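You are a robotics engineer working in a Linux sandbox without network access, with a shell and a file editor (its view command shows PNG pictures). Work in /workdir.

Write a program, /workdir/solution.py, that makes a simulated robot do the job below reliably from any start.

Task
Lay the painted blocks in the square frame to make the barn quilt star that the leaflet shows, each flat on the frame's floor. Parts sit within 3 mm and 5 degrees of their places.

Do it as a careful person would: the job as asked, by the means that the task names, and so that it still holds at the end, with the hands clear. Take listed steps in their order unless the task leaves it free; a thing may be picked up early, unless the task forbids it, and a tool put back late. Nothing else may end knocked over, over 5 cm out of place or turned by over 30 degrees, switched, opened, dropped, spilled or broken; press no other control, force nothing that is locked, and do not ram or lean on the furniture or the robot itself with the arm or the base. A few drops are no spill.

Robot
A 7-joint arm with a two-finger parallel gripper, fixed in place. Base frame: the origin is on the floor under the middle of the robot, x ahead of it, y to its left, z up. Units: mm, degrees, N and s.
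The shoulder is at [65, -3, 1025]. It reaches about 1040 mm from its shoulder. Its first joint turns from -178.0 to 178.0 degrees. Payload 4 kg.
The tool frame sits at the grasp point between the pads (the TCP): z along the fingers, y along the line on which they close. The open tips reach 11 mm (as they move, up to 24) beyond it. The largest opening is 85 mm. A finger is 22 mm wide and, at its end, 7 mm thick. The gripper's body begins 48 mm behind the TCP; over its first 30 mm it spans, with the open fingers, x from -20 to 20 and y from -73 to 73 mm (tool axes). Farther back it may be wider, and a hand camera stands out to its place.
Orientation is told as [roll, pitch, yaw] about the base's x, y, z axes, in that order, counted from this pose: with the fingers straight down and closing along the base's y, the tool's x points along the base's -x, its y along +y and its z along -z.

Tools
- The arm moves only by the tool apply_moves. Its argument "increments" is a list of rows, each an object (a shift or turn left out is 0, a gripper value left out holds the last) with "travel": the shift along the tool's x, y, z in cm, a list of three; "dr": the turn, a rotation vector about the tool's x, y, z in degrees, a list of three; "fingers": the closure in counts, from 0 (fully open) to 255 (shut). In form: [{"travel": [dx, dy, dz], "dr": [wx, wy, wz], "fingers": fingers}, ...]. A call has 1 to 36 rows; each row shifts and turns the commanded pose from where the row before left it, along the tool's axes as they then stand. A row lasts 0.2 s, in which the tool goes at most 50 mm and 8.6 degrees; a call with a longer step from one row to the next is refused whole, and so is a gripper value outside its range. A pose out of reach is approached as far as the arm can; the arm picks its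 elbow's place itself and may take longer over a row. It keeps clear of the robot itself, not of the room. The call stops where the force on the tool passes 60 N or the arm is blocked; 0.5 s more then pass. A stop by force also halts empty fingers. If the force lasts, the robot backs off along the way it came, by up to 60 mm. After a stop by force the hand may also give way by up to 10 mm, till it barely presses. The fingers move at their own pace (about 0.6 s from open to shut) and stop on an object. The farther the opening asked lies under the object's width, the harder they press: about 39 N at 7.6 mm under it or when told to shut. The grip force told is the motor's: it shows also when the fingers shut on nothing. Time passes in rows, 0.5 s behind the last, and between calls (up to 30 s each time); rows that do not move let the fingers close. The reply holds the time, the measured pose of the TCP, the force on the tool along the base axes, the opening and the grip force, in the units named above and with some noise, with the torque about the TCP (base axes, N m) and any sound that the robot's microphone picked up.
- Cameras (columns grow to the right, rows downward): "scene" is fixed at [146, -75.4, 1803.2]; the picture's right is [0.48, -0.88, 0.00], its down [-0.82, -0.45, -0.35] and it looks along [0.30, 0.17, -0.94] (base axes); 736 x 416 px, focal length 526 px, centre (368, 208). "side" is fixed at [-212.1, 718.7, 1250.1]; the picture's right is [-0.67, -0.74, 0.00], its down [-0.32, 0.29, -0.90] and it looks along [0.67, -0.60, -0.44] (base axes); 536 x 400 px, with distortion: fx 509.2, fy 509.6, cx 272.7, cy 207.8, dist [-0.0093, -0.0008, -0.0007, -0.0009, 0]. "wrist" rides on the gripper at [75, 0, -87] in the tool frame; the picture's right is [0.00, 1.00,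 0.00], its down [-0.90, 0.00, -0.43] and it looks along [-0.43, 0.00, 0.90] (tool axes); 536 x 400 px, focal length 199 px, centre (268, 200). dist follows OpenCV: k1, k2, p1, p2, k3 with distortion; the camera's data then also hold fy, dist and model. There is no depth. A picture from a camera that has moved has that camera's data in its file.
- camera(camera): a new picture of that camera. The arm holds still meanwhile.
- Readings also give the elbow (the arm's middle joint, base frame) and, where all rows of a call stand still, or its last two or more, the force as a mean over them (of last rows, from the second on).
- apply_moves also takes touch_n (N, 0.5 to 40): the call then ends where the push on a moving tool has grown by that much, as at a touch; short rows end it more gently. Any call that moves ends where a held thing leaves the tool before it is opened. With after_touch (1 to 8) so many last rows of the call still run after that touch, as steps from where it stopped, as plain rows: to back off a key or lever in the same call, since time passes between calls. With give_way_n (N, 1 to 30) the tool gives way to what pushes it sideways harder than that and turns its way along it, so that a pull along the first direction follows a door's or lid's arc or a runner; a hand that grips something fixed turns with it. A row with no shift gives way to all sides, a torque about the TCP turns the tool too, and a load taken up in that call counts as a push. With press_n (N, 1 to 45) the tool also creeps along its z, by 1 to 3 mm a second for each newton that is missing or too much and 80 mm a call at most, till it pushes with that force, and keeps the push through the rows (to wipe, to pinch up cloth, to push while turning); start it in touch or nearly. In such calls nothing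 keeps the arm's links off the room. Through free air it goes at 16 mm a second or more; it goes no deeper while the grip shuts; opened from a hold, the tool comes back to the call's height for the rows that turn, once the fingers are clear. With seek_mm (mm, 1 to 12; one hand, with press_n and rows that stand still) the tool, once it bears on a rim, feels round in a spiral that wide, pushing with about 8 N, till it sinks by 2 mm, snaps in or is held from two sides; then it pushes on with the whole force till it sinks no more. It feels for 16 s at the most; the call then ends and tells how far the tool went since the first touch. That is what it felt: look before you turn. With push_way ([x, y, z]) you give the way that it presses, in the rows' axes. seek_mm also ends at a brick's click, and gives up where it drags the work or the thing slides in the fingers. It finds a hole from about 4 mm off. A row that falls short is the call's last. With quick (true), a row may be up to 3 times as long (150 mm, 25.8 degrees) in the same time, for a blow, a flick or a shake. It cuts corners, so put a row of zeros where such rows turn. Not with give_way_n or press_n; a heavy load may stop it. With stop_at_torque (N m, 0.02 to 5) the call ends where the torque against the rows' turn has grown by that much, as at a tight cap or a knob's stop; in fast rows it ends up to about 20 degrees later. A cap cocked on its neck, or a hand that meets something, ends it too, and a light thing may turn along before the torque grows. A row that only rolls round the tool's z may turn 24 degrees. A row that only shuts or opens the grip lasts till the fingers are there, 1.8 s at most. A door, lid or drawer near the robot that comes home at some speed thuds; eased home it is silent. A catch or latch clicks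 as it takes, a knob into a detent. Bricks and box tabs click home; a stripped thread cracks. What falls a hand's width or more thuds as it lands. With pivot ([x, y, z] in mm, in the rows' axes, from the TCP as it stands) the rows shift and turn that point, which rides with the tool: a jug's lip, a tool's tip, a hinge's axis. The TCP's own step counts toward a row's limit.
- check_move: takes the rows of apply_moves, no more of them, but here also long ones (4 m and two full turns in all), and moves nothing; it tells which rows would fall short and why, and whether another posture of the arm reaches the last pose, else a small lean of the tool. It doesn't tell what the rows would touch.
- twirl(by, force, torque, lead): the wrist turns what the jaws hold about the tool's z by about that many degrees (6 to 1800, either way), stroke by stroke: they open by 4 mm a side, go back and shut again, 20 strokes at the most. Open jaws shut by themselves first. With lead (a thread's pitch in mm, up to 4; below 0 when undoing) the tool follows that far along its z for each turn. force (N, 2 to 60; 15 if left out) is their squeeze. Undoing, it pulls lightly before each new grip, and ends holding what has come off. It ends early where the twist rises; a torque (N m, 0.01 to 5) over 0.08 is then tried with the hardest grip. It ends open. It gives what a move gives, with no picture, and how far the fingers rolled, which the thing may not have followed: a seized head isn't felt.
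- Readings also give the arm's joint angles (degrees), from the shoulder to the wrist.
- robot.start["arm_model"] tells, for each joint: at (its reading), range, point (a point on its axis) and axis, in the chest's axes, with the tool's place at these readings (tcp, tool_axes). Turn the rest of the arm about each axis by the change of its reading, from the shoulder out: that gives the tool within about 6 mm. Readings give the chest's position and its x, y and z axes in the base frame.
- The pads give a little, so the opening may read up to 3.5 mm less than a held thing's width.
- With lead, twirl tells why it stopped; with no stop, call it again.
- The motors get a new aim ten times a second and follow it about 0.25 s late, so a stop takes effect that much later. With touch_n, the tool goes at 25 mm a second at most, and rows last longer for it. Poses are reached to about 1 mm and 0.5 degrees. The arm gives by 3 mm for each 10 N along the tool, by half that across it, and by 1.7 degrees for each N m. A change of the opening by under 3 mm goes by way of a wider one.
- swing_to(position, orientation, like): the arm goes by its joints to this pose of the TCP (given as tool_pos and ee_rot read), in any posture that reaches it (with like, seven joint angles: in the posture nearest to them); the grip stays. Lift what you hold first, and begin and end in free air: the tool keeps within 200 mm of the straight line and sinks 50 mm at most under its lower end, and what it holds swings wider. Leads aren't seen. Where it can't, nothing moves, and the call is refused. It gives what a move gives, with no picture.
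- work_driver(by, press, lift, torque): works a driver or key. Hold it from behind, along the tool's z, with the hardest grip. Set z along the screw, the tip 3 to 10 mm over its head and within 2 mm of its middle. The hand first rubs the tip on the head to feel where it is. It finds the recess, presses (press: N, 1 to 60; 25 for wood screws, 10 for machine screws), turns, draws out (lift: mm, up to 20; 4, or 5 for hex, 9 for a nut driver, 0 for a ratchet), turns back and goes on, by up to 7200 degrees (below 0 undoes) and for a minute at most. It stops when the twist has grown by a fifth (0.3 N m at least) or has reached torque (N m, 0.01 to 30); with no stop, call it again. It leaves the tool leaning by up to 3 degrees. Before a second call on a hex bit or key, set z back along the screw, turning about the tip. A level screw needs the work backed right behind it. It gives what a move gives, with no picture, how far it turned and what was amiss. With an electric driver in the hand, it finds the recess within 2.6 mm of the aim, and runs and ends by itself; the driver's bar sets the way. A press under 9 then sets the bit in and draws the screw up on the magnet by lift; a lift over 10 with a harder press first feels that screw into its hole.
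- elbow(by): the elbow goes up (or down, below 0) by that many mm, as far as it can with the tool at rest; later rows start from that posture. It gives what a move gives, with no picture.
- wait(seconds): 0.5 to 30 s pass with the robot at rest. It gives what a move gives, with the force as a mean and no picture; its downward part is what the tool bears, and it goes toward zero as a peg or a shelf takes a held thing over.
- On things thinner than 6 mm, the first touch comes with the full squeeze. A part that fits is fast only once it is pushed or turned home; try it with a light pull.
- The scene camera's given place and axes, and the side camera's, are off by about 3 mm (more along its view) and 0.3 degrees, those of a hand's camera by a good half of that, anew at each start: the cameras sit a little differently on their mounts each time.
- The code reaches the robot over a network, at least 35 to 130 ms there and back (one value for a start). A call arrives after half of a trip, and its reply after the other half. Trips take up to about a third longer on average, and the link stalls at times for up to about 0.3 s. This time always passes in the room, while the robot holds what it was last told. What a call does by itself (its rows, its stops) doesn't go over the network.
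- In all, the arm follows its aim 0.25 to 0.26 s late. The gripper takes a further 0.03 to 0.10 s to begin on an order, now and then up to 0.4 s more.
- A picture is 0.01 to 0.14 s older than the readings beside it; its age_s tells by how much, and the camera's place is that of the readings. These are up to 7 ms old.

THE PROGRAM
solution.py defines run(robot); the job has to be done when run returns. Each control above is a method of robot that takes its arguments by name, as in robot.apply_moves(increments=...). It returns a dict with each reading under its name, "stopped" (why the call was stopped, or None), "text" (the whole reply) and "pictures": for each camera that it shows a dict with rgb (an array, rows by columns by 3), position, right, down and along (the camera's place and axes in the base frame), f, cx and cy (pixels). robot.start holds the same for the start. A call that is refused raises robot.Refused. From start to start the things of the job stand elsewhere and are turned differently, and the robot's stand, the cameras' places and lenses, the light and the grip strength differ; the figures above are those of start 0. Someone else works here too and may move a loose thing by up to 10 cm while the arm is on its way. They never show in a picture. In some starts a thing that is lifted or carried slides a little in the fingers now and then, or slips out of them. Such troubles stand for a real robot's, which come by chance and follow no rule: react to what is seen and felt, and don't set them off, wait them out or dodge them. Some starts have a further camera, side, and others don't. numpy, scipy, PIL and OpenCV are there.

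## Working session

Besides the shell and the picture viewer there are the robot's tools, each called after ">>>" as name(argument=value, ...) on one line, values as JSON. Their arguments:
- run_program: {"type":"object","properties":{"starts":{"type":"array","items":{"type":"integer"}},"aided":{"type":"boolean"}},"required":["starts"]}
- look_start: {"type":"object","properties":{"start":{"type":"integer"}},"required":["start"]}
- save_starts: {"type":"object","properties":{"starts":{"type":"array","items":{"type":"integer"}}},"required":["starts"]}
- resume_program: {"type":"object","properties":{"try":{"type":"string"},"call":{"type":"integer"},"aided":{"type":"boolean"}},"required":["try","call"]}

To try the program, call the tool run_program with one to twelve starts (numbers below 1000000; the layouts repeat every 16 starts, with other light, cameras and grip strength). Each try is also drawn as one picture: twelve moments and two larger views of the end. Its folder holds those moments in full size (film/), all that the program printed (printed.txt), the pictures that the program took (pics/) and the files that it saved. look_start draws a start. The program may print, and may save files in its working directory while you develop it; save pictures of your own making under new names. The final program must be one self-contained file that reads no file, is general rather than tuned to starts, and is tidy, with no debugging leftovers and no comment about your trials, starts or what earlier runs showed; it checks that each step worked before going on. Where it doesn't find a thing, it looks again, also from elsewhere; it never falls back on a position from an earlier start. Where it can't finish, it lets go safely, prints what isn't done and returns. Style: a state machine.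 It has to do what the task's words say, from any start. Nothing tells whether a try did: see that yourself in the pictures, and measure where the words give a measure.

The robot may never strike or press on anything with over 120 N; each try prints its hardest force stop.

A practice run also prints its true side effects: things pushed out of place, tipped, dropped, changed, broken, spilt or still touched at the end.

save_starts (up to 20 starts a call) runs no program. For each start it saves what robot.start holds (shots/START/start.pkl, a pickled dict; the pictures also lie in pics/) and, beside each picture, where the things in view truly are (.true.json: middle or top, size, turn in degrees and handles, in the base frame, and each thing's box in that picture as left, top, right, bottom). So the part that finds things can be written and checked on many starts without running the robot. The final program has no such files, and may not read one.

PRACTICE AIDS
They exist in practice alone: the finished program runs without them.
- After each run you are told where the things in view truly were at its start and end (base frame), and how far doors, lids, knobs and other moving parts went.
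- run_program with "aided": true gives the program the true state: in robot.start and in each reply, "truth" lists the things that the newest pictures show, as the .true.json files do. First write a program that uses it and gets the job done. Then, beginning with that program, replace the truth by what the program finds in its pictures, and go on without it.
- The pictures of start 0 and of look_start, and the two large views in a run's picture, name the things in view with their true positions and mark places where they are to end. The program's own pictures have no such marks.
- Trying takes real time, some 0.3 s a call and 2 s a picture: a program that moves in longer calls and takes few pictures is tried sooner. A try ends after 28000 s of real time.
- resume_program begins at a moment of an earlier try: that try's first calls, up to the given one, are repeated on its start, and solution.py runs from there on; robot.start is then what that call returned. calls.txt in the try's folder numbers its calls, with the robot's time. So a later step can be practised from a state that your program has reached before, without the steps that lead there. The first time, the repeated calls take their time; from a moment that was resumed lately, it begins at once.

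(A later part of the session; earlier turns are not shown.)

```bash
cd /workdir; ls; wc -l src/*; cat build.sh; cat src/0_head.py src/1_shapes.py
```

```text
build.sh
dev
pics
runs
shots
solution.py
src
start0
v
   98 src/0_head.py
  197 src/1_shapes.py
  253 src/2_vision.py
  139 src/3_arm.py
  365 src/4_scene.py
  187 src/5_plan.py
  631 src/6_job.py
 1870 total
#!/bin/bash
# build.sh final | build.sh [seed [blue cream centre red in-frame]]
cd /workdir; cat src/[0-9]*.py > solution.py
if [ "$1" != final ]; then cat dev/debug.py >> solution.py
echo "INJECT=${1:-0}; INJECT_P={'blu':${2:-0.4},'cre':${3:-0.5},'cen':${4:-0.6},'red':${5:-0.8},'in':${6:-0.5}}" >> solution.py; fi
python -c "import ast;ast.parse(open('solution.py').read())"; wc -l solution.py
"""Lays the painted blocks in the square frame to make the barn quilt star.

A state machine (class Job) follows the leaflet's order: blue corners, cream sides, centre, red points.
Everything is located with the hand camera by fitting prisms of known size to its pictures.
Units are mm, degrees and N; a pose is a 4 x 4 matrix in the base frame.
"""
import collections
import contextlib
import functools
import itertools

import cv2
import numpy as np
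from scipy import ndimage
from scipy.spatial import ConvexHull
from scipy.spatial.transform import Rotation

UP = np.array([0.0, 0.0, 1.0])


# ---------------------------------------------------------------- poses

def wrap(angle, period=360.0):
    return (angle + period / 2) % period - period / 2


def pose_of(place=(0, 0, 0), yaw=0.0, tilt=(0, 0, 0)):
    """The pose at a place, turned by yaw about z and then by the rotation vector tilt."""
    pose = np.eye(4)
    pose[:3, :3] = (Rotation.from_rotvec(tilt, degrees=True) * Rotation.from_euler("z", yaw, degrees=True)).as_matrix()
    pose[:3, 3] = place
    return pose


def inverse(pose):
    return np.linalg.inv(pose)


def apply(pose, points):
    """Points carried by a pose, or by each of a stack of poses."""
    return np.asarray(points, float) @ np.swapaxes(pose[..., :3, :3], -1, -2) + (
        pose[..., None, :3, 3] if pose.ndim > 2 else pose[:3, 3])


def nudged(pose, step):
    """The pose shifted by step[:3] and turned about its origin by step[3:], in base axes; steps may be stacked."""
    step = np.asarray(step, float)
    out = np.broadcast_to(pose, step.shape[:-1] + (4, 4)).copy()
    out[..., :3, :3] = Rotation.from_rotvec(step[..., 3:], degrees=True).as_matrix() @ pose[..., :3, :3]
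    out[..., :3, 3] += step[..., :3]
    return out


def difference(to, start):
    """The step that nudges start onto to."""
    turn = Rotation.from_matrix(to[:3, :3] @ start[:3, :3].T).as_rotvec(degrees=True)
    return np.concatenate([to[:3, 3] - start[:3, 3], turn])


def raised(pose, height):
    return nudged(pose, [0, 0, height, 0, 0, 0])


def backed(pose, distance):
    return pose @ pose_of((0, 0, -distance))


def yaw_and_tilt(pose):
    """The yaw and the tilt from which pose_of makes this pose."""
    axis = np.cross(UP, pose[:3, 2])
    sine = np.linalg.norm(axis)
    tilt = axis / max(sine, 1e-9) * np.degrees(np.arctan2(sine, pose[2, 2]))
    level = Rotation.from_rotvec(-tilt, degrees=True).as_matrix() @ pose[:3, :3]
    return np.degrees(np.arctan2(level[1, 0], level[0, 0])), tilt


def yaw_of(pose):
    return yaw_and_tilt(pose)[0]


def angle_between(directions, direction):
    return np.degrees(np.arccos(np.clip(directions @ direction, -1, 1)))


def set_down(direction):
    """The least turn that makes a direction point down."""
    pose = np.eye(4)
    pose[:3, :3] = Rotation.align_vectors([-UP], [direction])[0].as_matrix()
    return pose


def norm(vector):
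    return np.linalg.norm(vector, axis=-1)


def heading(angle):
    return np.array([np.cos(np.radians(angle)), np.sin(np.radians(angle)), 0.0])


# ---------------------------------------------------------------- shapes

HIDDEN, TABLE, RED, BLUE, YELLOW, WOOD, DARK, PALE = range(8)


def square(side, yaw=0.0):
    return np.array([heading(yaw + 45 + 90 * k)[:2] for k in range(4)]) * side / np.sqrt(2)


def triangle(height):
    """A right-angled triangle: its long side runs along x, its apex points to +y."""
    return np.array([[height, -height / 2], [0, height / 2], [-height, -height / 2]])


def along_outline(outline, spacing):
    """Points spread along a closed polygon."""
    return np.vstack([np.linspace(a, b, int(np.ceil(norm(b - a) / spacing)), endpoint=False)
                      for a, b in zip(outline, np.roll(outline, -1, axis=0))])


def over_outline(outline, spacing, inset=0.0):
    """Points on a grid within a convex polygon, at least inset from its border."""
    low, high = outline.min(axis=0), outline.max(axis=0)
    axes = [np.linspace(a, b, int((b - a) / spacing) + 2) for a, b in zip(low + inset, high - inset)]
    grid = np.stack(np.meshgrid(*axes), axis=-1).reshape(-1, 2)
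    contour = outline.astype(np.float32)
    return grid[[cv2.pointPolygonTest(contour, tuple(point), True) > inset - 0.01 for point in grid]]


def at_height(points, z):
    return np.column_stack([points, np.full(len(points), float(z))])


class Solid:
    """A convex body made of rings of corners, listed counterclockwise and from the bottom up."""

    def __init__(self, rings, colour=DARK, spacing=2.5):
        self.colour = colour
        self.corners = np.vstack(rings)
        self.middle = self.corners.mean(axis=0)
        size, last = len(rings[0]), len(self.corners) - len(rings[0])
        faces = [list(range(size))[::-1], list(range(last, last + size))]
        faces += [[r + k, r + (k + 1) % size, r + size + (k + 1) % size, r + size + k]
                  for r in range(0, last, size) for k in range(size)]
        a, b, c = (self.corners[[face[k] for face in faces]] for k in range(3))
        self.normals = np.cross(b - a, c - b)
        self.normals /= norm(self.normals)[:, None]
        self.offsets = (self.normals * a).sum(axis=1)
        self.face_middles = np.array([self.corners[face].mean(axis=0) for face in faces])
        meeting = {}
        for number, face in enumerate(faces):
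            for ends in zip(face, face[1:] + face[:1]):
                meeting.setdefault(tuple(sorted(ends)), []).append(number)
        self.edges = np.array(list(meeting))
        marks = []
        for (i, j), sides in meeting.items():
            run = self.corners[j] - self.corners[i]
            count = max(1, int(norm(run) / spacing))
            marks += [(self.corners[i] + run * (k + 0.5) / count, run / norm(run), sides) for k in range(count)]
        self.marks, self.mark_runs, self.mark_faces = map(np.array, zip(*marks))

    def distance(self, points):
        """How far points lie outside the farthest face; below 0 is inside."""
        return (points @ self.normals.T - self.offsets).max(axis=-1)

    def hides(self, eye, points):
        """Whether the body stands between the eye and each point."""
        room = self.offsets + 0.3 - self.normals @ eye
        rate = (points - eye) @ self.normals.T
        crossing = room / np.where(abs(rate) < 1e-9, 1e-9, rate)
        enters = np.where(rate < -1e-9, crossing, 0).max(axis=1)
        leaves = np.where(rate < -1e-9, 1, crossing).min(axis=1)
        return enters < np.minimum(leaves, 1 - 1.5 / norm(points - eye))


def prism(outline, bottom, top, colour=DARK, spacing=2.5):
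    return Solid([at_height(outline, bottom), at_height(outline, top)], colour, spacing)


class Kind:
    """A sort of thing, with its origin in its underside.

    tops are points on its upper faces; turns and flips are the rotations that leave it as it was."""

    def __init__(self, name, solids, tops, count=1, yaws=(0,), two_sided=False):
        self.name, self.solids, self.count = name, solids, count
        self.corners = np.vstack([solid.corners for solid in solids])
        self.points = np.vstack([solid.marks for solid in solids] + [self.corners])
        self.height = self.corners[:, 2].max()
        self.radius = norm(self.corners[:, :2]).max()
        self.turns = [pose_of(yaw=yaw) for yaw in yaws]
        self.flips = [np.eye(4)] + [pose_of((0, 0, self.height), tilt=(0, 180, 0))] * two_sided
        self.surface = np.vstack([self.points, tops])


def block_kind(name, layers, count, yaws=(0,)):
    """A block made of layers (outline, bottom, top, colour); its probes are points on its faces that show those colours."""
    solids = [prism(*layer) for layer in layers]
    tops = [at_height(over_outline(outline, 4, 2.5), top) for outline, _, top, _ in layers]
    tops = [top[[all(other.distance(point + UP) > 1.5 for other in solids if other is not solid) for point in top]]
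            for top, solid in zip(tops, solids)]
    kind = Kind(name, solids, np.vstack(tops), count, yaws, two_sided=len(layers) == 1)
    probes = [(point, UP, solid.colour) for top, solid in zip(tops, solids) for point in top]
    probes += [(0.65 * mark + 0.35 * solid.face_middles[face], solid.normals[face], solid.colour) for solid in solids
               for mark, faces in zip(solid.marks, solid.mark_faces) for face in faces if face > 1]
    kind.probes, kind.probe_normals, kind.probe_colours = map(np.array, zip(*probes))
    kind.outline, kind.colour = layers[0][0], solids[-1].colour
    return kind


def on_sheet(points):
    """Points (across, up) of the leaflet's sheet, whose foot runs along y and which leans back toward +x."""
    across, up = np.asarray(points, float).T
    return np.column_stack([up * np.sin(np.radians(SHEET_LEAN)), across, up * np.cos(np.radians(SHEET_LEAN))])


def leaflet_ring(up, depth):
    left, right = on_sheet([(-SHEET_WIDTH / 2, up), (SHEET_WIDTH / 2, up)])
    return np.array([left, left + [depth, 0, 0], right + [depth, 0, 0], right])


UNIT, GAP = 45.0, 1.2
FRAME_OPENING = 4 * UNIT + GAP
FRAME_SIDE, FLOOR_HEIGHT, RIM_HEIGHT, RIM_BEVEL = FRAME_OPENING + 40, 27.0, 34.0, 1.2
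SHEET_WIDTH, SHEET_LENGTH, SHEET_LEAN = 420.0, 297.0, 30.0
SHEET = np.array([[-1, 0], [1, 0], [1, 1], [-1, 1]]) * [SHEET_WIDTH / 2, SHEET_LENGTH]
QUARTERS = (0, 90, 180, 270)

FRAME = Kind("frame", [Solid([at_height(square(FRAME_SIDE), 0), at_height(square(FRAME_SIDE), RIM_HEIGHT - RIM_BEVEL),
                              at_height(square(FRAME_SIDE - 2 * RIM_BEVEL), RIM_HEIGHT)], DARK, 5)],
             np.vstack([at_height(over_outline(square(FRAME_OPENING), 6), FLOOR_HEIGHT)]
                       + [at_height(along_outline(square(FRAME_OPENING + 10 * k), 5), RIM_HEIGHT) for k in range(5)]),
             yaws=QUARTERS)
LEAFLET = Kind("leaflet", [Solid([leaflet_ring(0, 205), leaflet_ring(SHEET_LENGTH, 5)], PALE, 15)],
               on_sheet(over_outline(SHEET, 18)))
CORNER = block_kind("blue square", [(square(43.7), 0, 18, BLUE)], 4, QUARTERS)
SIDE = block_kind("cream triangle", [(triangle(43.3), 0, 18, PALE)], 4)
CENTRE = block_kind("centre block", [(square(88.6), 0, 18, RED), (square(44, 45), 18, 36, YELLOW)], 1, QUARTERS)
POINT = block_kind("red triangle", [(triangle(30.1), 0, 30, RED)], 8)
BLOCKS = (CORNER, SIDE, CENTRE, POINT)


class Thing:
    """Something on the table.

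    known says that it is more than a guess; sure that its edges were last found in place, from seen_from mm away."""

    def __init__(self, kind, pose, seen_from=np.inf):
        self.kind, self.pose, self.seen_from = kind, pose, seen_from
        self.known = self.sure = False

    @property
    def place(self):
        return self.pose[:3, 3]

    @property
    def middle(self):
        return apply(self.pose, [0, 0, self.kind.height / 2])

    @property
    def summit(self):
        """The middle of its highest part."""
        corners = apply(self.pose, self.kind.corners)
        return corners[corners[:, 2] > corners[:, 2].max() - 3].mean(axis=0)

    def distance(self, points):
        local = apply(inverse(self.pose), points)
        return np.min([solid.distance(local) for solid in self.kind.solids], axis=0)


FINGERS_DOWN = np.diag([-1.0, 1.0, -1.0, 1.0])
OPENINGS = [0, 18.4, 25.2, 32.1, 38, 45.4, 52, 65.5, 85]
COUNTS = [255, 200, 180, 160, 140, 120, 100, 60, 0]
TIP_REACH = [23.8, 24.4, 23.9, 23.3, 22.7, 21.7, 20.7, 17.2, 10.7]


def tip_reach(opening):
    """How far the fingertips stand beyond the TCP."""
    return float(np.interp(opening, OPENINGS, TIP_REACH))


def slab(half_width, near, far, z):
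    """A rectangle across the tool's z."""
    return np.array([[x, y, z] for x, y in ((-half_width, near), (half_width, near), (half_width, far), (-half_width, far))])


def gripper_parts(opening):
    """The gripper in the tool frame, as pairs of rectangles that span convex parts."""
    pad, tip = opening / 2, tip_reach(opening)
    finger = [(slab(11, pad, pad + 7, tip), slab(11, pad, pad + 7, tip - 38)),
              (slab(7.5, pad + 5, pad + 14, tip - 6), slab(7.5, pad + 5, pad + 14, tip - 42)),
              (slab(19, pad, pad + 20, tip - 42), slab(20, 8, 30, -70)),
              (slab(14, pad + 10, pad + 20, tip - 44), slab(16, 45, 55 + pad / 2.2, -62))]
    return finger + [tuple(ring * [1, -1, 1] for ring in part) for part in finger] + [
        (slab(20, -40, 40, -54), slab(38, -45, 45, -80))]
```

```bash
cd /workdir; cat src/2_vision.py
```

```text
# ---------------------------------------------------------------- pictures

RANDOM = np.random.default_rng(0)
ON_A_LEVEL = np.array([1.0, 1, 0, 0, 0, 1])
GAMMA = 1.8
PALE_GREEN = np.array([-0.05, -0.22])  # the logarithms of red and of blue over green
SWELL = 0.3  # pixels by which blur may make a thing look larger or smaller

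# Points on a thing (in its own frame), the edges' normals there, the pixels found, the trust in them,
# and how much each point counts toward the support.
Edges = collections.namedtuple("Edges", "points normals pixels weights dues")


def colour_labels(rgb, table_tint):
    """Sorts the pixels by their colour against that of the table. Also returns the table's tint in this picture.

    Without a table_tint to go by, it is sought among the pale greens."""
    light = np.log(cv2.GaussianBlur(rgb, (0, 0), 0.6) + 4)
    tint = light[..., ::2] - light[..., 1:2]
    sample, brightness = tint[:240:3, ::3].reshape(-1, 2), light[:240:3, ::3, 1].ravel()
    radii = (0.05, 0.05)
    if table_tint is None:
        table_tint, radii = PALE_GREEN, (0.12, 0.09, 0.06, 0.05, 0.05)
    for radius in radii:
        table = norm(sample - table_tint) < radius
        if table.mean() > 0.03:
            table_tint = sample[table].mean(axis=0)
    tint -= table_tint
    purple, warm = tint[..., 0] + tint[..., 1], tint[..., 0] - tint[..., 1]
    dim = light[..., 1] < np.median(brightness[table] if table.mean() > 0.03 else brightness) - 0.5
    labels = np.select([(purple > 0.55) & (warm > 0.4), warm < -0.38, (purple < -0.15) & (warm > 0.7), warm > 0.3,
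                        purple + 0.4 * np.maximum(warm, -0.1) < 0.115, dim], [RED, BLUE, YELLOW, WOOD, TABLE, DARK], PALE)
    return labels.astype(np.uint8), table_tint


class View:
    """A picture of the hand camera, with its pixels sorted by colour and the gripper masked."""

    def __init__(self, picture, hand, opening, mount, table_tint):
        self.rgb = picture["rgb"].astype(np.float32)
        self.focal, self.centre = picture["f"], np.array([picture["cx"], picture["cy"]]) - 0.5
        self.hand = hand
        self.aim(mount)
        self.labels, self.table_tint = colour_labels(self.rgb, table_tint)
        for part in gripper_parts(opening):
            self.labels[self.outline(apply(hand, np.vstack(part)), 2.5)] = HIDDEN

    def aim(self, mount):
        self.pose = self.hand @ mount
        self.eye = self.pose[:3, 3]

    def project(self, points):
        local = (points - self.eye) @ self.pose[:3, :3]
        return local[..., :2] / np.maximum(local[..., 2:], 1.0) * self.focal + self.centre

    def on_level(self, pixels, z):
        """Where the pixels' rays meet the height z."""
        flat = (np.asarray(pixels, float) - self.centre) / self.focal
        rays = flat @ self.pose[:3, :2].T + self.pose[:3, 2]
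        return self.eye + rays * (z - self.eye[2]) / np.minimum(rays[..., 2:], -1e-3)

    def looks_down_on(self, points):
        return norm(points - self.eye) < 2.1 * (self.eye[2] - points[..., 2])

    def label_at(self, pixels, labels=None):
        labels = self.labels if labels is None else labels
        column, row = np.moveaxis(np.rint(np.clip(pixels, -9, 9999)).astype(int), -1, 0)
        rows, columns = labels.shape
        inside = (column >= 0) & (column < columns) & (row >= 0) & (row < rows)
        return np.where(inside, labels[row % rows, column % columns], HIDDEN)

    def outline(self, points, margin=0.0):
        """The mask of the points' convex hull, grown by a margin in pixels."""
        mask = np.zeros(self.labels.shape, np.uint8)
        points = points[(points - self.eye) @ self.pose[:3, 2] > 8]
        if len(points) > 2:
            hull = cv2.convexHull(np.rint(self.project(points) * 8).astype(np.int32))
            cv2.fillConvexPoly(mask, hull, 1, shift=3)
            if margin:
                cv2.polylines(mask, [hull], True, 1, int(round(2 * margin)), shift=3)
        return mask > 0

    def covered_by(self, things, margin=0.0):
        mask = np.zeros(self.labels.shape, bool)
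        for thing in things:
            mask |= self.outline(apply(thing.pose, thing.kind.points), margin)
        return mask

    def sees(self, points, things):
        """Whether each point lies in the picture, clear of the gripper and of the things."""
        seen = self.label_at(self.project(points)) != HIDDEN
        for thing in things:
            back = inverse(thing.pose)
            for solid in thing.kind.solids:
                if seen.any():
                    seen[seen] = ~solid.hides(apply(back, self.eye), apply(back, points[seen]))
        return seen

    def unshaded(self, points, things):
        """Whether the line of sight to each point keeps clear of the dark fringe beside taller blocks."""
        ahead = points + 11 * (self.eye - points) / norm(self.eye - points)[:, None]
        return np.min([np.full(len(points), np.inf)] + [thing.distance(ahead) for thing in things if thing.kind is POINT], axis=0) > 3.2

    def enclosed(self, sums, solid, poses):
        """The sum of pixel weights within the solid's outline at each pose; sums are running sums along the rows."""
        pixels = self.project(apply(poses, solid.corners)).astype(np.float32)
        top, bottom = max(0, int(pixels[..., 1].min())), min(len(sums), int(pixels[..., 1].max()) + 2)
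        stride = max(1, int(np.ptp(pixels[0, :, 1])) // 24)
        rows = np.arange(top, bottom, stride)
        start, run = pixels[:, solid.edges[:, 0], :, None], np.diff(pixels[:, solid.edges], axis=2)[:, :, 0, :, None]
        share = (rows.astype(np.float32) - start[:, :, 1]) / (run[:, :, 1] + 1e-4)
        column = np.where((share >= 0) & (share <= 1), start[:, :, 0] + share * run[:, :, 0] + 0.5, np.nan)
        total = 0.0
        for sign, end in ((-1, np.fmin.reduce(column, axis=1)), (1, np.fmax.reduce(column, axis=1))):
            end = np.clip(np.nan_to_num(end), 0, sums.shape[1] - 1.01)
            whole = end.astype(int)
            total = total + sign * (sums[rows, whole] + (end - whole) * (sums[rows, whole + 1] - sums[rows, whole]))
        return total.sum(axis=1) * stride

    def edges(self, thing, others, reach):
        """Looks for the thing's edges up to reach pixels from where they should be.

        The sides of a pale block take on the table's colour, so only its upper faces are used."""
        found = [Edges(np.zeros((0, 3)), *np.zeros((2, 0, 2)), *np.zeros((2, 0)))]
        for solid in thing.kind.solids:
            facing = (solid.normals @ apply(inverse(thing.pose), self.eye) > solid.offsets)[solid.mark_faces]
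            upward = np.where(facing, (solid.normals @ thing.pose[2, :3])[solid.mark_faces], -2)
            crease, lit = facing.all(axis=1), upward.max(axis=1) > 0.4
            inner = solid.face_middles[np.choose(upward.argmax(axis=1), solid.mark_faces.T)]
            inner[~crease] = solid.middle
            chosen = facing.any(axis=1) & {DARK: ~crease, PALE: lit}.get(solid.colour, True)
            chosen[chosen] = self.sees(apply(thing.pose, solid.marks[chosen]), others + [thing] * (len(thing.kind.solids) > 1))
            chosen[chosen] = self.unshaded(apply(thing.pose, solid.marks[chosen]), others)
            if not chosen.any():
                continue
            points = apply(thing.pose, solid.marks[chosen])
            pixels = self.project(points)
            run = self.project(points + 0.1 * solid.mark_runs[chosen] @ thing.pose[:3, :3].T) - pixels
            run /= norm(run)[:, None] + 1e-12
            normal = run[:, ::-1] * [1, -1]
            normal *= np.sign((normal * (pixels - self.project(apply(thing.pose, inner[chosen])))).sum(axis=1))[:, None]
            faint = crease[chosen] & (solid.colour != PALE)
            offset, weight, clear = self.steps(pixels, normal, run, reach, solid.colour, faint)
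            due = np.where(faint & (weight == 0), 0.2, 1.0)
            found.append([part[clear] for part in (solid.marks[chosen], normal, pixels + offset[:, None] * normal, weight, due)])
        return Edges(*map(np.concatenate, zip(*found)))

    def steps(self, pixels, normal, run, reach, colour, faint):
        """Along each normal, the step in colour where a body of the given colour most likely ends.

        Returns its offset, the trust in it and whether the line is clear of the gripper."""
        offsets = np.arange(-reach - 2.5, reach + 2.6, 0.5)
        line = pixels[:, None] + offsets[:, None] * normal[:, None]
        profile = np.mean([cv2.remap(self.rgb, (line + side * run[:, None]).astype(np.float32), None, cv2.INTER_LINEAR)
                           for side in (-1, 0, 1)], axis=0)
        labels = self.label_at(line)
        inside, outside = labels[:, 1:-9], labels[:, 9:-1]
        change = profile[:, 2:] - profile[:, :-2]
        if colour == DARK:
            slope = np.maximum(3 * change @ [-0.5, 1, -0.5], 0)
            trust = (inside >= WOOD) & (outside == TABLE)
        else:
            slope = norm(change)
            own = (inside == colour) | (colour == PALE) & (inside == DARK) & np.isin(outside, (RED, WOOD))
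            trust = own * np.where((outside == colour) | faint[:, None], 0.3, 1.0)
        middle = slope[:, 4:-4]
        peak = (middle >= slope[:, 3:-5]) & (middle >= slope[:, 5:-3]) & (middle > 3)
        trust = trust * peak * np.minimum(middle / 12, 1)
        best = np.argmax(trust * np.sqrt(middle) * np.exp(-(offsets[5:-5] / reach) ** 2), axis=1)
        rows, window = np.arange(len(best)), best[:, None] + np.arange(1, 8)
        linear = (slope * (profile[:, 1:-1].mean(axis=2) + 4) ** (GAMMA - 1))[rows[:, None], window]
        mass = np.maximum(linear - 0.4 * linear[:, 3:4], 0) + 1e-9
        offset = (mass * offsets[1:-1][window]).sum(axis=1) / mass.sum(axis=1)
        return offset, trust[rows, best], (labels[:, 2:-2] != HIDDEN).all(axis=1)


def search(score, pose, spread, first=600, rounds=6):
    """The best pose within a spread of this one: random tries, then ever finer tries around the best of them."""
    spread = np.asarray(spread, float)
    steps = np.vstack([np.zeros(6), RANDOM.uniform(-1, 1, (first, 6)) * spread])
    poses = nudged(pose, steps)
    for size in 0.2 * 0.6 ** np.arange(rounds):
        best = poses[np.argsort(-score(poses))[:12]]
        poses = np.concatenate([best, nudged(np.repeat(best, 15, axis=0), RANDOM.normal(size=(180, 6)) * spread * size)])
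    scores = score(poses)
    return poses[scores.argmax()], scores.max()


def solve(misses, weights, slack):
    """The step that makes the misses (pixels) small, robustly, while it stays within about slack of zero."""
    free = np.flatnonzero(slack)
    scaled = np.zeros(len(free))
    basis = np.diag(np.asarray(slack, float))[free]
    start = misses(scaled @ basis)
    slopes = np.column_stack([(misses(0.01 * row) - start) / 0.01 for row in basis])
    for width in (2.0, 1.0, 0.7, 0.5, 0.5):
        weighted = slopes.T * 2 * weights / (1 + ((start + slopes @ scaled) / width) ** 2)
        information = weighted @ slopes + np.eye(len(free))
        scaled = -np.linalg.solve(information, weighted @ start)
    return scaled @ basis, np.sqrt(np.diag(np.linalg.inv(information))) @ basis


def edge_misses(views, edges, pose):
    return np.concatenate([((view.project(apply(pose, part.points)) - part.pixels) * part.normals).sum(axis=1)
                           for view, part in zip(views, edges)])


def edge_support(edges, misses):
    """The share of the edges in sight that were found in place."""
    weights, dues = (np.concatenate([getattr(part, name) for part in edges]) for name in ("weights", "dues"))
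    return ((abs(misses) < 0.9) & (weights > 0)).sum() / max(dues.sum(), 8)


class Fit:
    """A thing's pose fitted to its edges in some views, with its support and its standard error (doubt)."""

    def __init__(self, thing, views, others, slack, reaches=(3.0, 2.0, 1.5)):
        def misses(step):
            return edge_misses(views, edges, nudged(thing.pose, step[:6])) + step[6]

        self.pose, self.support, self.doubt = thing.pose, 0.0, np.asarray(slack, float)
        for reach in reaches:
            edges = [view.edges(Thing(thing.kind, self.pose), others, reach) for view in views]
            weights = np.concatenate([part.weights for part in edges])
            if (weights > 0).sum() < 6:
                self.support = 0.0
                return
            step, self.doubt = solve(misses, weights, [*slack, SWELL])
            self.pose, self.support = nudged(thing.pose, step[:6]), edge_support(edges, misses(step))


def best_fit(fits, margin=0.0):
    """The fit with the most support, where each has to beat the one before it by a margin."""
    return max(enumerate(fits), key=lambda item: item[1].support - margin * item[0])[1]


def fit_mount(frame, views, others, mount):
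    """The hand camera's mount and the frame's pose that make views from several sides agree, and the least support."""
    def remounted(step):
        for view in views:
            view.aim(nudged(mount, step[6:12]))
        return nudged(frame.pose, step[:6])

    step = np.zeros(13)
    for reach in (5.0, 3.0, 2.0, 1.5):
        edges = [view.edges(Thing(FRAME, remounted(step)), others, reach) for view in views]
        weights = np.concatenate([part.weights for part in edges])
        step, _ = solve(lambda step: edge_misses(views, edges, remounted(step)) + step[12], weights,
                        [20, 20, 0.2, 0, 0, 5, 2, 2, 3, 0.4, 0.4, 0.4, SWELL])
    pose = remounted(step)
    support = min(edge_support([part], edge_misses([view], [part], pose) + step[12]) for view, part in zip(views, edges))
    return nudged(mount, step[6:12]), pose, support
```

```bash
cd /workdir; cat src/3_arm.py; cat dev/debug.py
```

```text
# ---------------------------------------------------------------- the arm

class Slipped(Exception):
    """The held block has left the fingers."""


class Blocked(Exception):
    """The arm could not go where it was sent."""


def hand_pose(place, yaw, tilt=(0, 0, 0)):
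    return pose_of(place, yaw, tilt) @ FINGERS_DOWN


def lean_of(hand):
    return angle_between(hand[:3, 2], -UP)


class Arm:
    """Moves the hand through poses and keeps the newest readings."""

    UPPER_ARM, FOREARM, HAND = 421.0, 314.0, 309.5

    def __init__(self, robot):
        self.robot = robot
        start = robot.start
        joints = start["arm_model"]
        points = np.array(joints["point"]) @ np.array(start["chest axes"]) + start["chest position"]
        self.shoulder = np.append(points[0, :2], points[1, 2])
        self.held_width = 0.0
        self.take(start)
        self.aim = self.pose.copy()

    def take(self, reply):
        self.reply = reply
        self.pose = np.eye(4)
        self.pose[:3, :3] = Rotation.from_euler("xyz", reply["ee_rot"], degrees=True).as_matrix()
        self.pose[:3, 3] = reply["tool_pos"]
        self.pose = self.pose @ FINGERS_DOWN
        self.opening = reply["opening"]
        self.joints = np.array(reply["joint angles"])

    def bearing(self, place):
        """The direction and the distance of a place from the first joint's axis."""
        offset = np.asarray(place)[..., :2] - self.shoulder[:2]
        return np.degrees(np.arctan2(offset[..., 1], offset[..., 0])), norm(offset)

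    def twist(self, pose):
        """The last joint's angle at a pose, with the elbow up: 0 has the camera on the far side."""
        return wrap(180 + yaw_of(pose @ FINGERS_DOWN) - self.bearing(pose[:3, 3])[0])

    def facing(self, place, twist, lean=0.0):
        """The hand at a place with this twist, its fingers leaning outward by lean."""
        bearing = self.bearing(place)[0]
        return hand_pose(place, bearing + twist - 180, lean * heading(bearing - 90))

    def stretch(self, pose):
        """The distance from the shoulder to the wrist."""
        return norm(backed(pose, self.HAND)[:3, 3] - self.shoulder)

    def bend(self, pose):
        """The angle between the forearm and the fingers, with the elbow up."""
        wrist, stretch = backed(pose, self.HAND)[:3, 3], self.stretch(pose)
        cosine = (stretch ** 2 + self.FOREARM ** 2 - self.UPPER_ARM ** 2) / (2 * self.FOREARM * stretch)
        rise = np.arcsin((wrist - self.shoulder)[2] / stretch) - np.arccos(np.clip(cosine, -1, 1))
        return angle_between(np.cos(rise) * heading(self.bearing(wrist)[0]) + np.sin(rise) * UP, pose[:3, 2])

    def leeway(self, pose):
        """By about how many mm a pose keeps within the arm's reach and off the robot's stand."""
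        stretch = self.stretch(pose)
        return min(stretch - 265, 725 - stretch, 4 * (106 - self.bend(pose)), self.bearing(pose[:3, 3])[1] - 230)

    def reaches(self, pose):
        return self.leeway(pose) > 8

    def between(self, start, end, step, turn=8.0):
        """Poses from start to end, the last joint turning the way that stays within its range."""
        (yaw, tilt), (end_yaw, end_tilt) = (yaw_and_tilt(pose @ FINGERS_DOWN) for pose in (start, end))
        swing = wrap(end_yaw - yaw)
        if abs(swing) > 5:
            swing = self.twist(end) - self.twist(start) + self.bearing(end[:3, 3])[0] - self.bearing(start[:3, 3])[0]
        shift = end[:3, 3] - start[:3, 3]
        count = int(np.ceil(max(norm(shift) / step, np.hypot(swing, norm(end_tilt - tilt)) / turn, 1e-6)))
        return [hand_pose(start[:3, 3] + t * shift, yaw + t * swing, tilt + t * (end_tilt - tilt))
                for t in np.arange(1, count + 1) / count]

    def move(self, *targets, step=40.0, opening=None, touch=None):
        """Goes through the targets. With touch (N) it stops at a contact, and returns whether there was one."""
        path = [self.aim]
        for target in targets:
            path += self.between(path[-1], target, step)
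        path += [path[-1]] * (0 if touch else 1)
        options = {"touch_n": touch} if touch else {}
        while len(path) > 1:
            leg, path = path[:37], path[36:]
            rows = [self.row(before, after, opening) for before, after in zip(leg, leg[1:])]
            self.take(self.robot.apply_moves(increments=rows, **options))
            why = self.reply["stopped"] or ("out of reach" if "out of reach" in self.reply["text"] else "")
            self.aim = self.pose.copy() if why else leg[-1]
            if "left the tool" in why or self.opening < self.held_width - 8:
                raise Slipped
            if "as much as was asked" in why:
                return True
            if why:
                raise Blocked(why)
        return False

    def row(self, before, after, opening):
        relative = inverse(before) @ after
        row = {"travel": (relative[:3, 3] / 10).tolist(),
               "dr": Rotation.from_matrix(relative[:3, :3]).as_rotvec(degrees=True).tolist()}
        if opening is not None:
            row["fingers"] = int(round(np.interp(opening, OPENINGS, COUNTS)))
        return row

    def settle(self, target, within=0.4, tries=6):
        """Corrects the aim in free air until the readings agree with the target."""
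        for _ in range(tries):
            error = difference(target, self.pose)
            if norm(error[:2]) < within and abs(error[2]) < 2 * within and norm(error[3:]) < 1.2 * within:
                break
            self.aim = nudged(self.aim, 0.7 * difference(self.pose, self.aim))
            self.move(target, step=10)

    def fingers(self, opening):
        self.take(self.robot.apply_moves(increments=[{"fingers": int(round(np.interp(opening, OPENINGS, COUNTS)))}]))

    def unwind(self, pose):
        """Goes to a pose in free air by the joints, into the elbow-up posture."""
        yaw_pitch = Rotation.from_matrix((pose @ FINGERS_DOWN)[:3, :3]).as_euler("xyz", degrees=True)
        like = [self.bearing(pose[:3, 3])[0], 20, 0, 80, 0, 80, self.twist(pose)]
        try:
            self.take(self.robot.swing_to(position=pose[:3, 3].tolist(), orientation=yaw_pitch.tolist(),
                                          like=[float(angle) for angle in like]))
            self.aim = self.pose.copy()
        except self.robot.Refused:
            self.move(pose)



# ======== development trace (not part of the final program)
import pickle, time, traceback
class Tap:
    def __init__(s,robot): s.r=robot; s.start=robot.start; s.Refused=robot.Refused; s.n=0; s.truth=robot.start.get('truth'); s.log=[]; s.job=None; s.out=open('trace.txt','w')
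    def P(s,*x): print(s.n,*x,file=s.out,flush=True)
    def __getattr__(s,name):
        f=getattr(s.r,name)
        def g(**k):
            s.n+=1; o=f(**k)
            if o.get('truth'): s.truth=o['truth']
            if o.get('stopped'): s.P('   stop',o['stopped'][:90],o.get('tool_pos'),o.get('contact_force'))
            if name!='camera':
                if 'out of reach' in o['text']: s.P('   REACH',o['text'][o['text'].index('out of reach'):][:200].split('\n')[0],o['joint angles'])
                for l in o['text'].split('\n'):
                    if 'sound' in l or 'heard' in l: s.P('   ',l[:100])
            s.log.append(dict(n=s.n,call=name,**{k:o.get(k) for k in('clock','tool_pos','ee_rot','opening','joint angles','stopped','contact_force','truth','gripper_force')}))
            return o
        return g
def tilt_of(pose): return angle_between(pose[:3,2],UP)
def fmt(v): return '['+' '.join('%.1f'%x for x in np.ravel(v))+']'
def dump(t): return t and (t.kind.name,t.pose.copy(),t.sure,t.seen_from,t.known)
def run(robot):
    tap=Tap(robot); job=Job(tap); looks=[]; t0=time.time()
    if INJECT:
        rng=np.random.default_rng(int(abs(robot.start['tool_pos'][0])*1000)+int(robot.start['pictures']['wrist']['rgb'].sum())%1000+INJECT); done=set(); carry=job.carry
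        def carry_and_drop():
            seat,_=job.held_seat()
            if job.slot in done or seat is None or job.scene.frame_lost: return carry()
            done.add(job.slot)
            if rng.random()>INJECT_P[job.slot.kind.name[:3]]: return carry()
            arm=job.arm; end=job.hover(job.holding(seat)); path=arm.between(arm.aim,end,5)
            if rng.random()<INJECT_P['in']: k=len(path)-1-int(rng.uniform(0,1)**1.5*min(len(path)-1,30))
            else: k=int(rng.uniform(0,len(path)-1))
            tilt=rng.uniform(0,30)*heading(rng.uniform(0,360))*(rng.random()<0.5)
            mid=job.hover(nudged(path[k],[0,0,0,*tilt]))
            if job.reach_cost(mid)==np.inf: mid=job.hover(path[k])
            job.travel(mid); way=end[:3,3]-mid[:3,3]; way=way*min(1,60/max(norm(way),1))*[1,1,0]
            tap.P('   INJECT slot',job.slots.index(job.slot),fmt(mid[:3,3]),'in frame' if job.scene.in_frame(mid[:3,3],20) else '')
            arm.move(job.hover(nudged(mid,[*way,0,0,0])),step=20,opening=min(85,job.grip.width+20))
            raise Slipped
        job.carry=carry_and_drop
    def traced(name):
        f=getattr(job,name)
        def g(*a,**k):
            b=job.block; tap.P(name,'t%.0f'%job.arm.reply['clock'],*([b.kind.name[:4],fmt([*b.place,yaw_of(b.pose),tilt_of(b.pose)])] if b and name in('approach','examine','release','look_around','put_aside','slide','make_room') else []),
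              *(['slot',job.slots.index(job.slot),'direct' if job.direct else 'ASIDE','w%.0f lean %d cost %.0f open %.0f'%(job.grip.width,job.grip.lean,job.grip.cost,job.opening)] if name=='grasp' else []),
              *([fmt(job.arm.joints)] if name in('grasp','insert') else []))
            try: r=f(*a,**k)
            except (ValueError,cv2.error,Blocked,robot.Refused) as e: tap.P('   EXC',traceback.format_exc()[-600:] if isinstance(e,(ValueError,cv2.error)) else repr(e)[:150]); raise
            if name=='examine' and b in job.scene.blocks: tap.P('   found',fmt([*b.middle,tilt_of(b.pose)]),b.sure,'truth',*[(t['centre'],t['tilt']) for t in tap.truth or [] if t['name'][:1] in 'bls' and 'frame' not in t['name'] and t['name'].split()[-2 if 'tri' in t['name'] else 0]==b.kind.name.split()[0] and norm(np.array(t['centre'])-b.middle)<30])
            if name=='calibrate': tap.P('   mount',fmt(job.mount[:3,3]),'frame',fmt([*job.scene.frame.place,yaw_of(job.scene.frame.pose)]))
            def err(sl,o):
                e=difference(o.pose,sl.nearest(job.scene.frame,o,sl.place)); q=(job.scene.frame.pose)[:3,:3]; return np.r_[(q.T@e[:3])[:2],e[5]]
            if name in('release','slide') and job.scene.in_frame(job.block.place):
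                sl=min((q for q in job.slots if q.kind is job.block.kind),key=lambda q:norm(err(q,job.block)[:2])); tap.P('   PLACED',job.slots.index(sl),fmt(err(sl,job.block)),job.block.sure,job.scene.frame.sure)
            if name=='measure':
                E={k:(err(sl,o),o.sure) for k,sl in enumerate(job.slots) for o in [job.occupant(sl,(8,15))] if o}
                tap.P('   measured',len(E),'worst',' '.join('%d:%s%s'%(k,fmt(e),'' if su else '?') for k,(e,su) in sorted(E.items(),key=lambda it:-max(norm(it[1][0][:2]),abs(it[1][0][2])*.6)-9*(not it[1][1]))[:3]))
            return r
        setattr(job,name,g)
    for name in ('begin find_frame find_leaflet feel_floor calibrate survey examine approach look_around grasp carry insert release put_aside recover_from_slip miss search_frame back_off measure finish slide make_room regain_frame give_up').split():
        if hasattr(job,name): traced(name)
    pic=job.picture
    def picture():
        v=pic(); s=job.scene
        looks.append(dict(n=tap.n,hand=v.hand,opening=job.arm.opening,mount=job.mount,tint=job.table_tint,things=[dump(t) for t in [s.frame,s.leaflet,*s.blocks]],in_hand=job.in_hand,block=s.blocks.index(job.block) if job.block in s.blocks else None,truth=tap.truth))
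        return v
    job.picture=picture
    lk=job.look
    def look():
        s=job.scene; f0=s.frame.pose.copy(); h0=job.in_hand; b0=list(s.blocks); s0=job.slid; v=lk()
        d=difference(s.frame.pose,f0)
        if norm(d)>1.5: tap.P('   frame moved',fmt(d[[0,1,5]]))
        if h0 is not None:
            d=difference(job.in_hand,h0)
            if job.slid and not s0: tap.P('   SLID',fmt(d))
        for b in b0:
            if b not in s.blocks: tap.P('   lost',b.kind.name[:4],fmt(b.place))
        if job.tries['searches of the table'] and job.block:
            for b in s.blocks:
                if b not in b0: tap.P('   new',b.kind.name[:4],fmt(b.place),b.sure)
        return v
    job.look=look
    try: job.run()
    except Exception: tap.P(traceback.format_exc()); print('CRASH',traceback.format_exc()[-300:])
    tap.P('end',' '.join('%s=%d'%(k.replace('tries to ','')[:14],v) for k,v in job.tries.items() if v>1),'real %.0f'%(time.time()-t0)); pickle.dump(dict(looks=looks,log=tap.log),open('dev.pkl','wb'))
```

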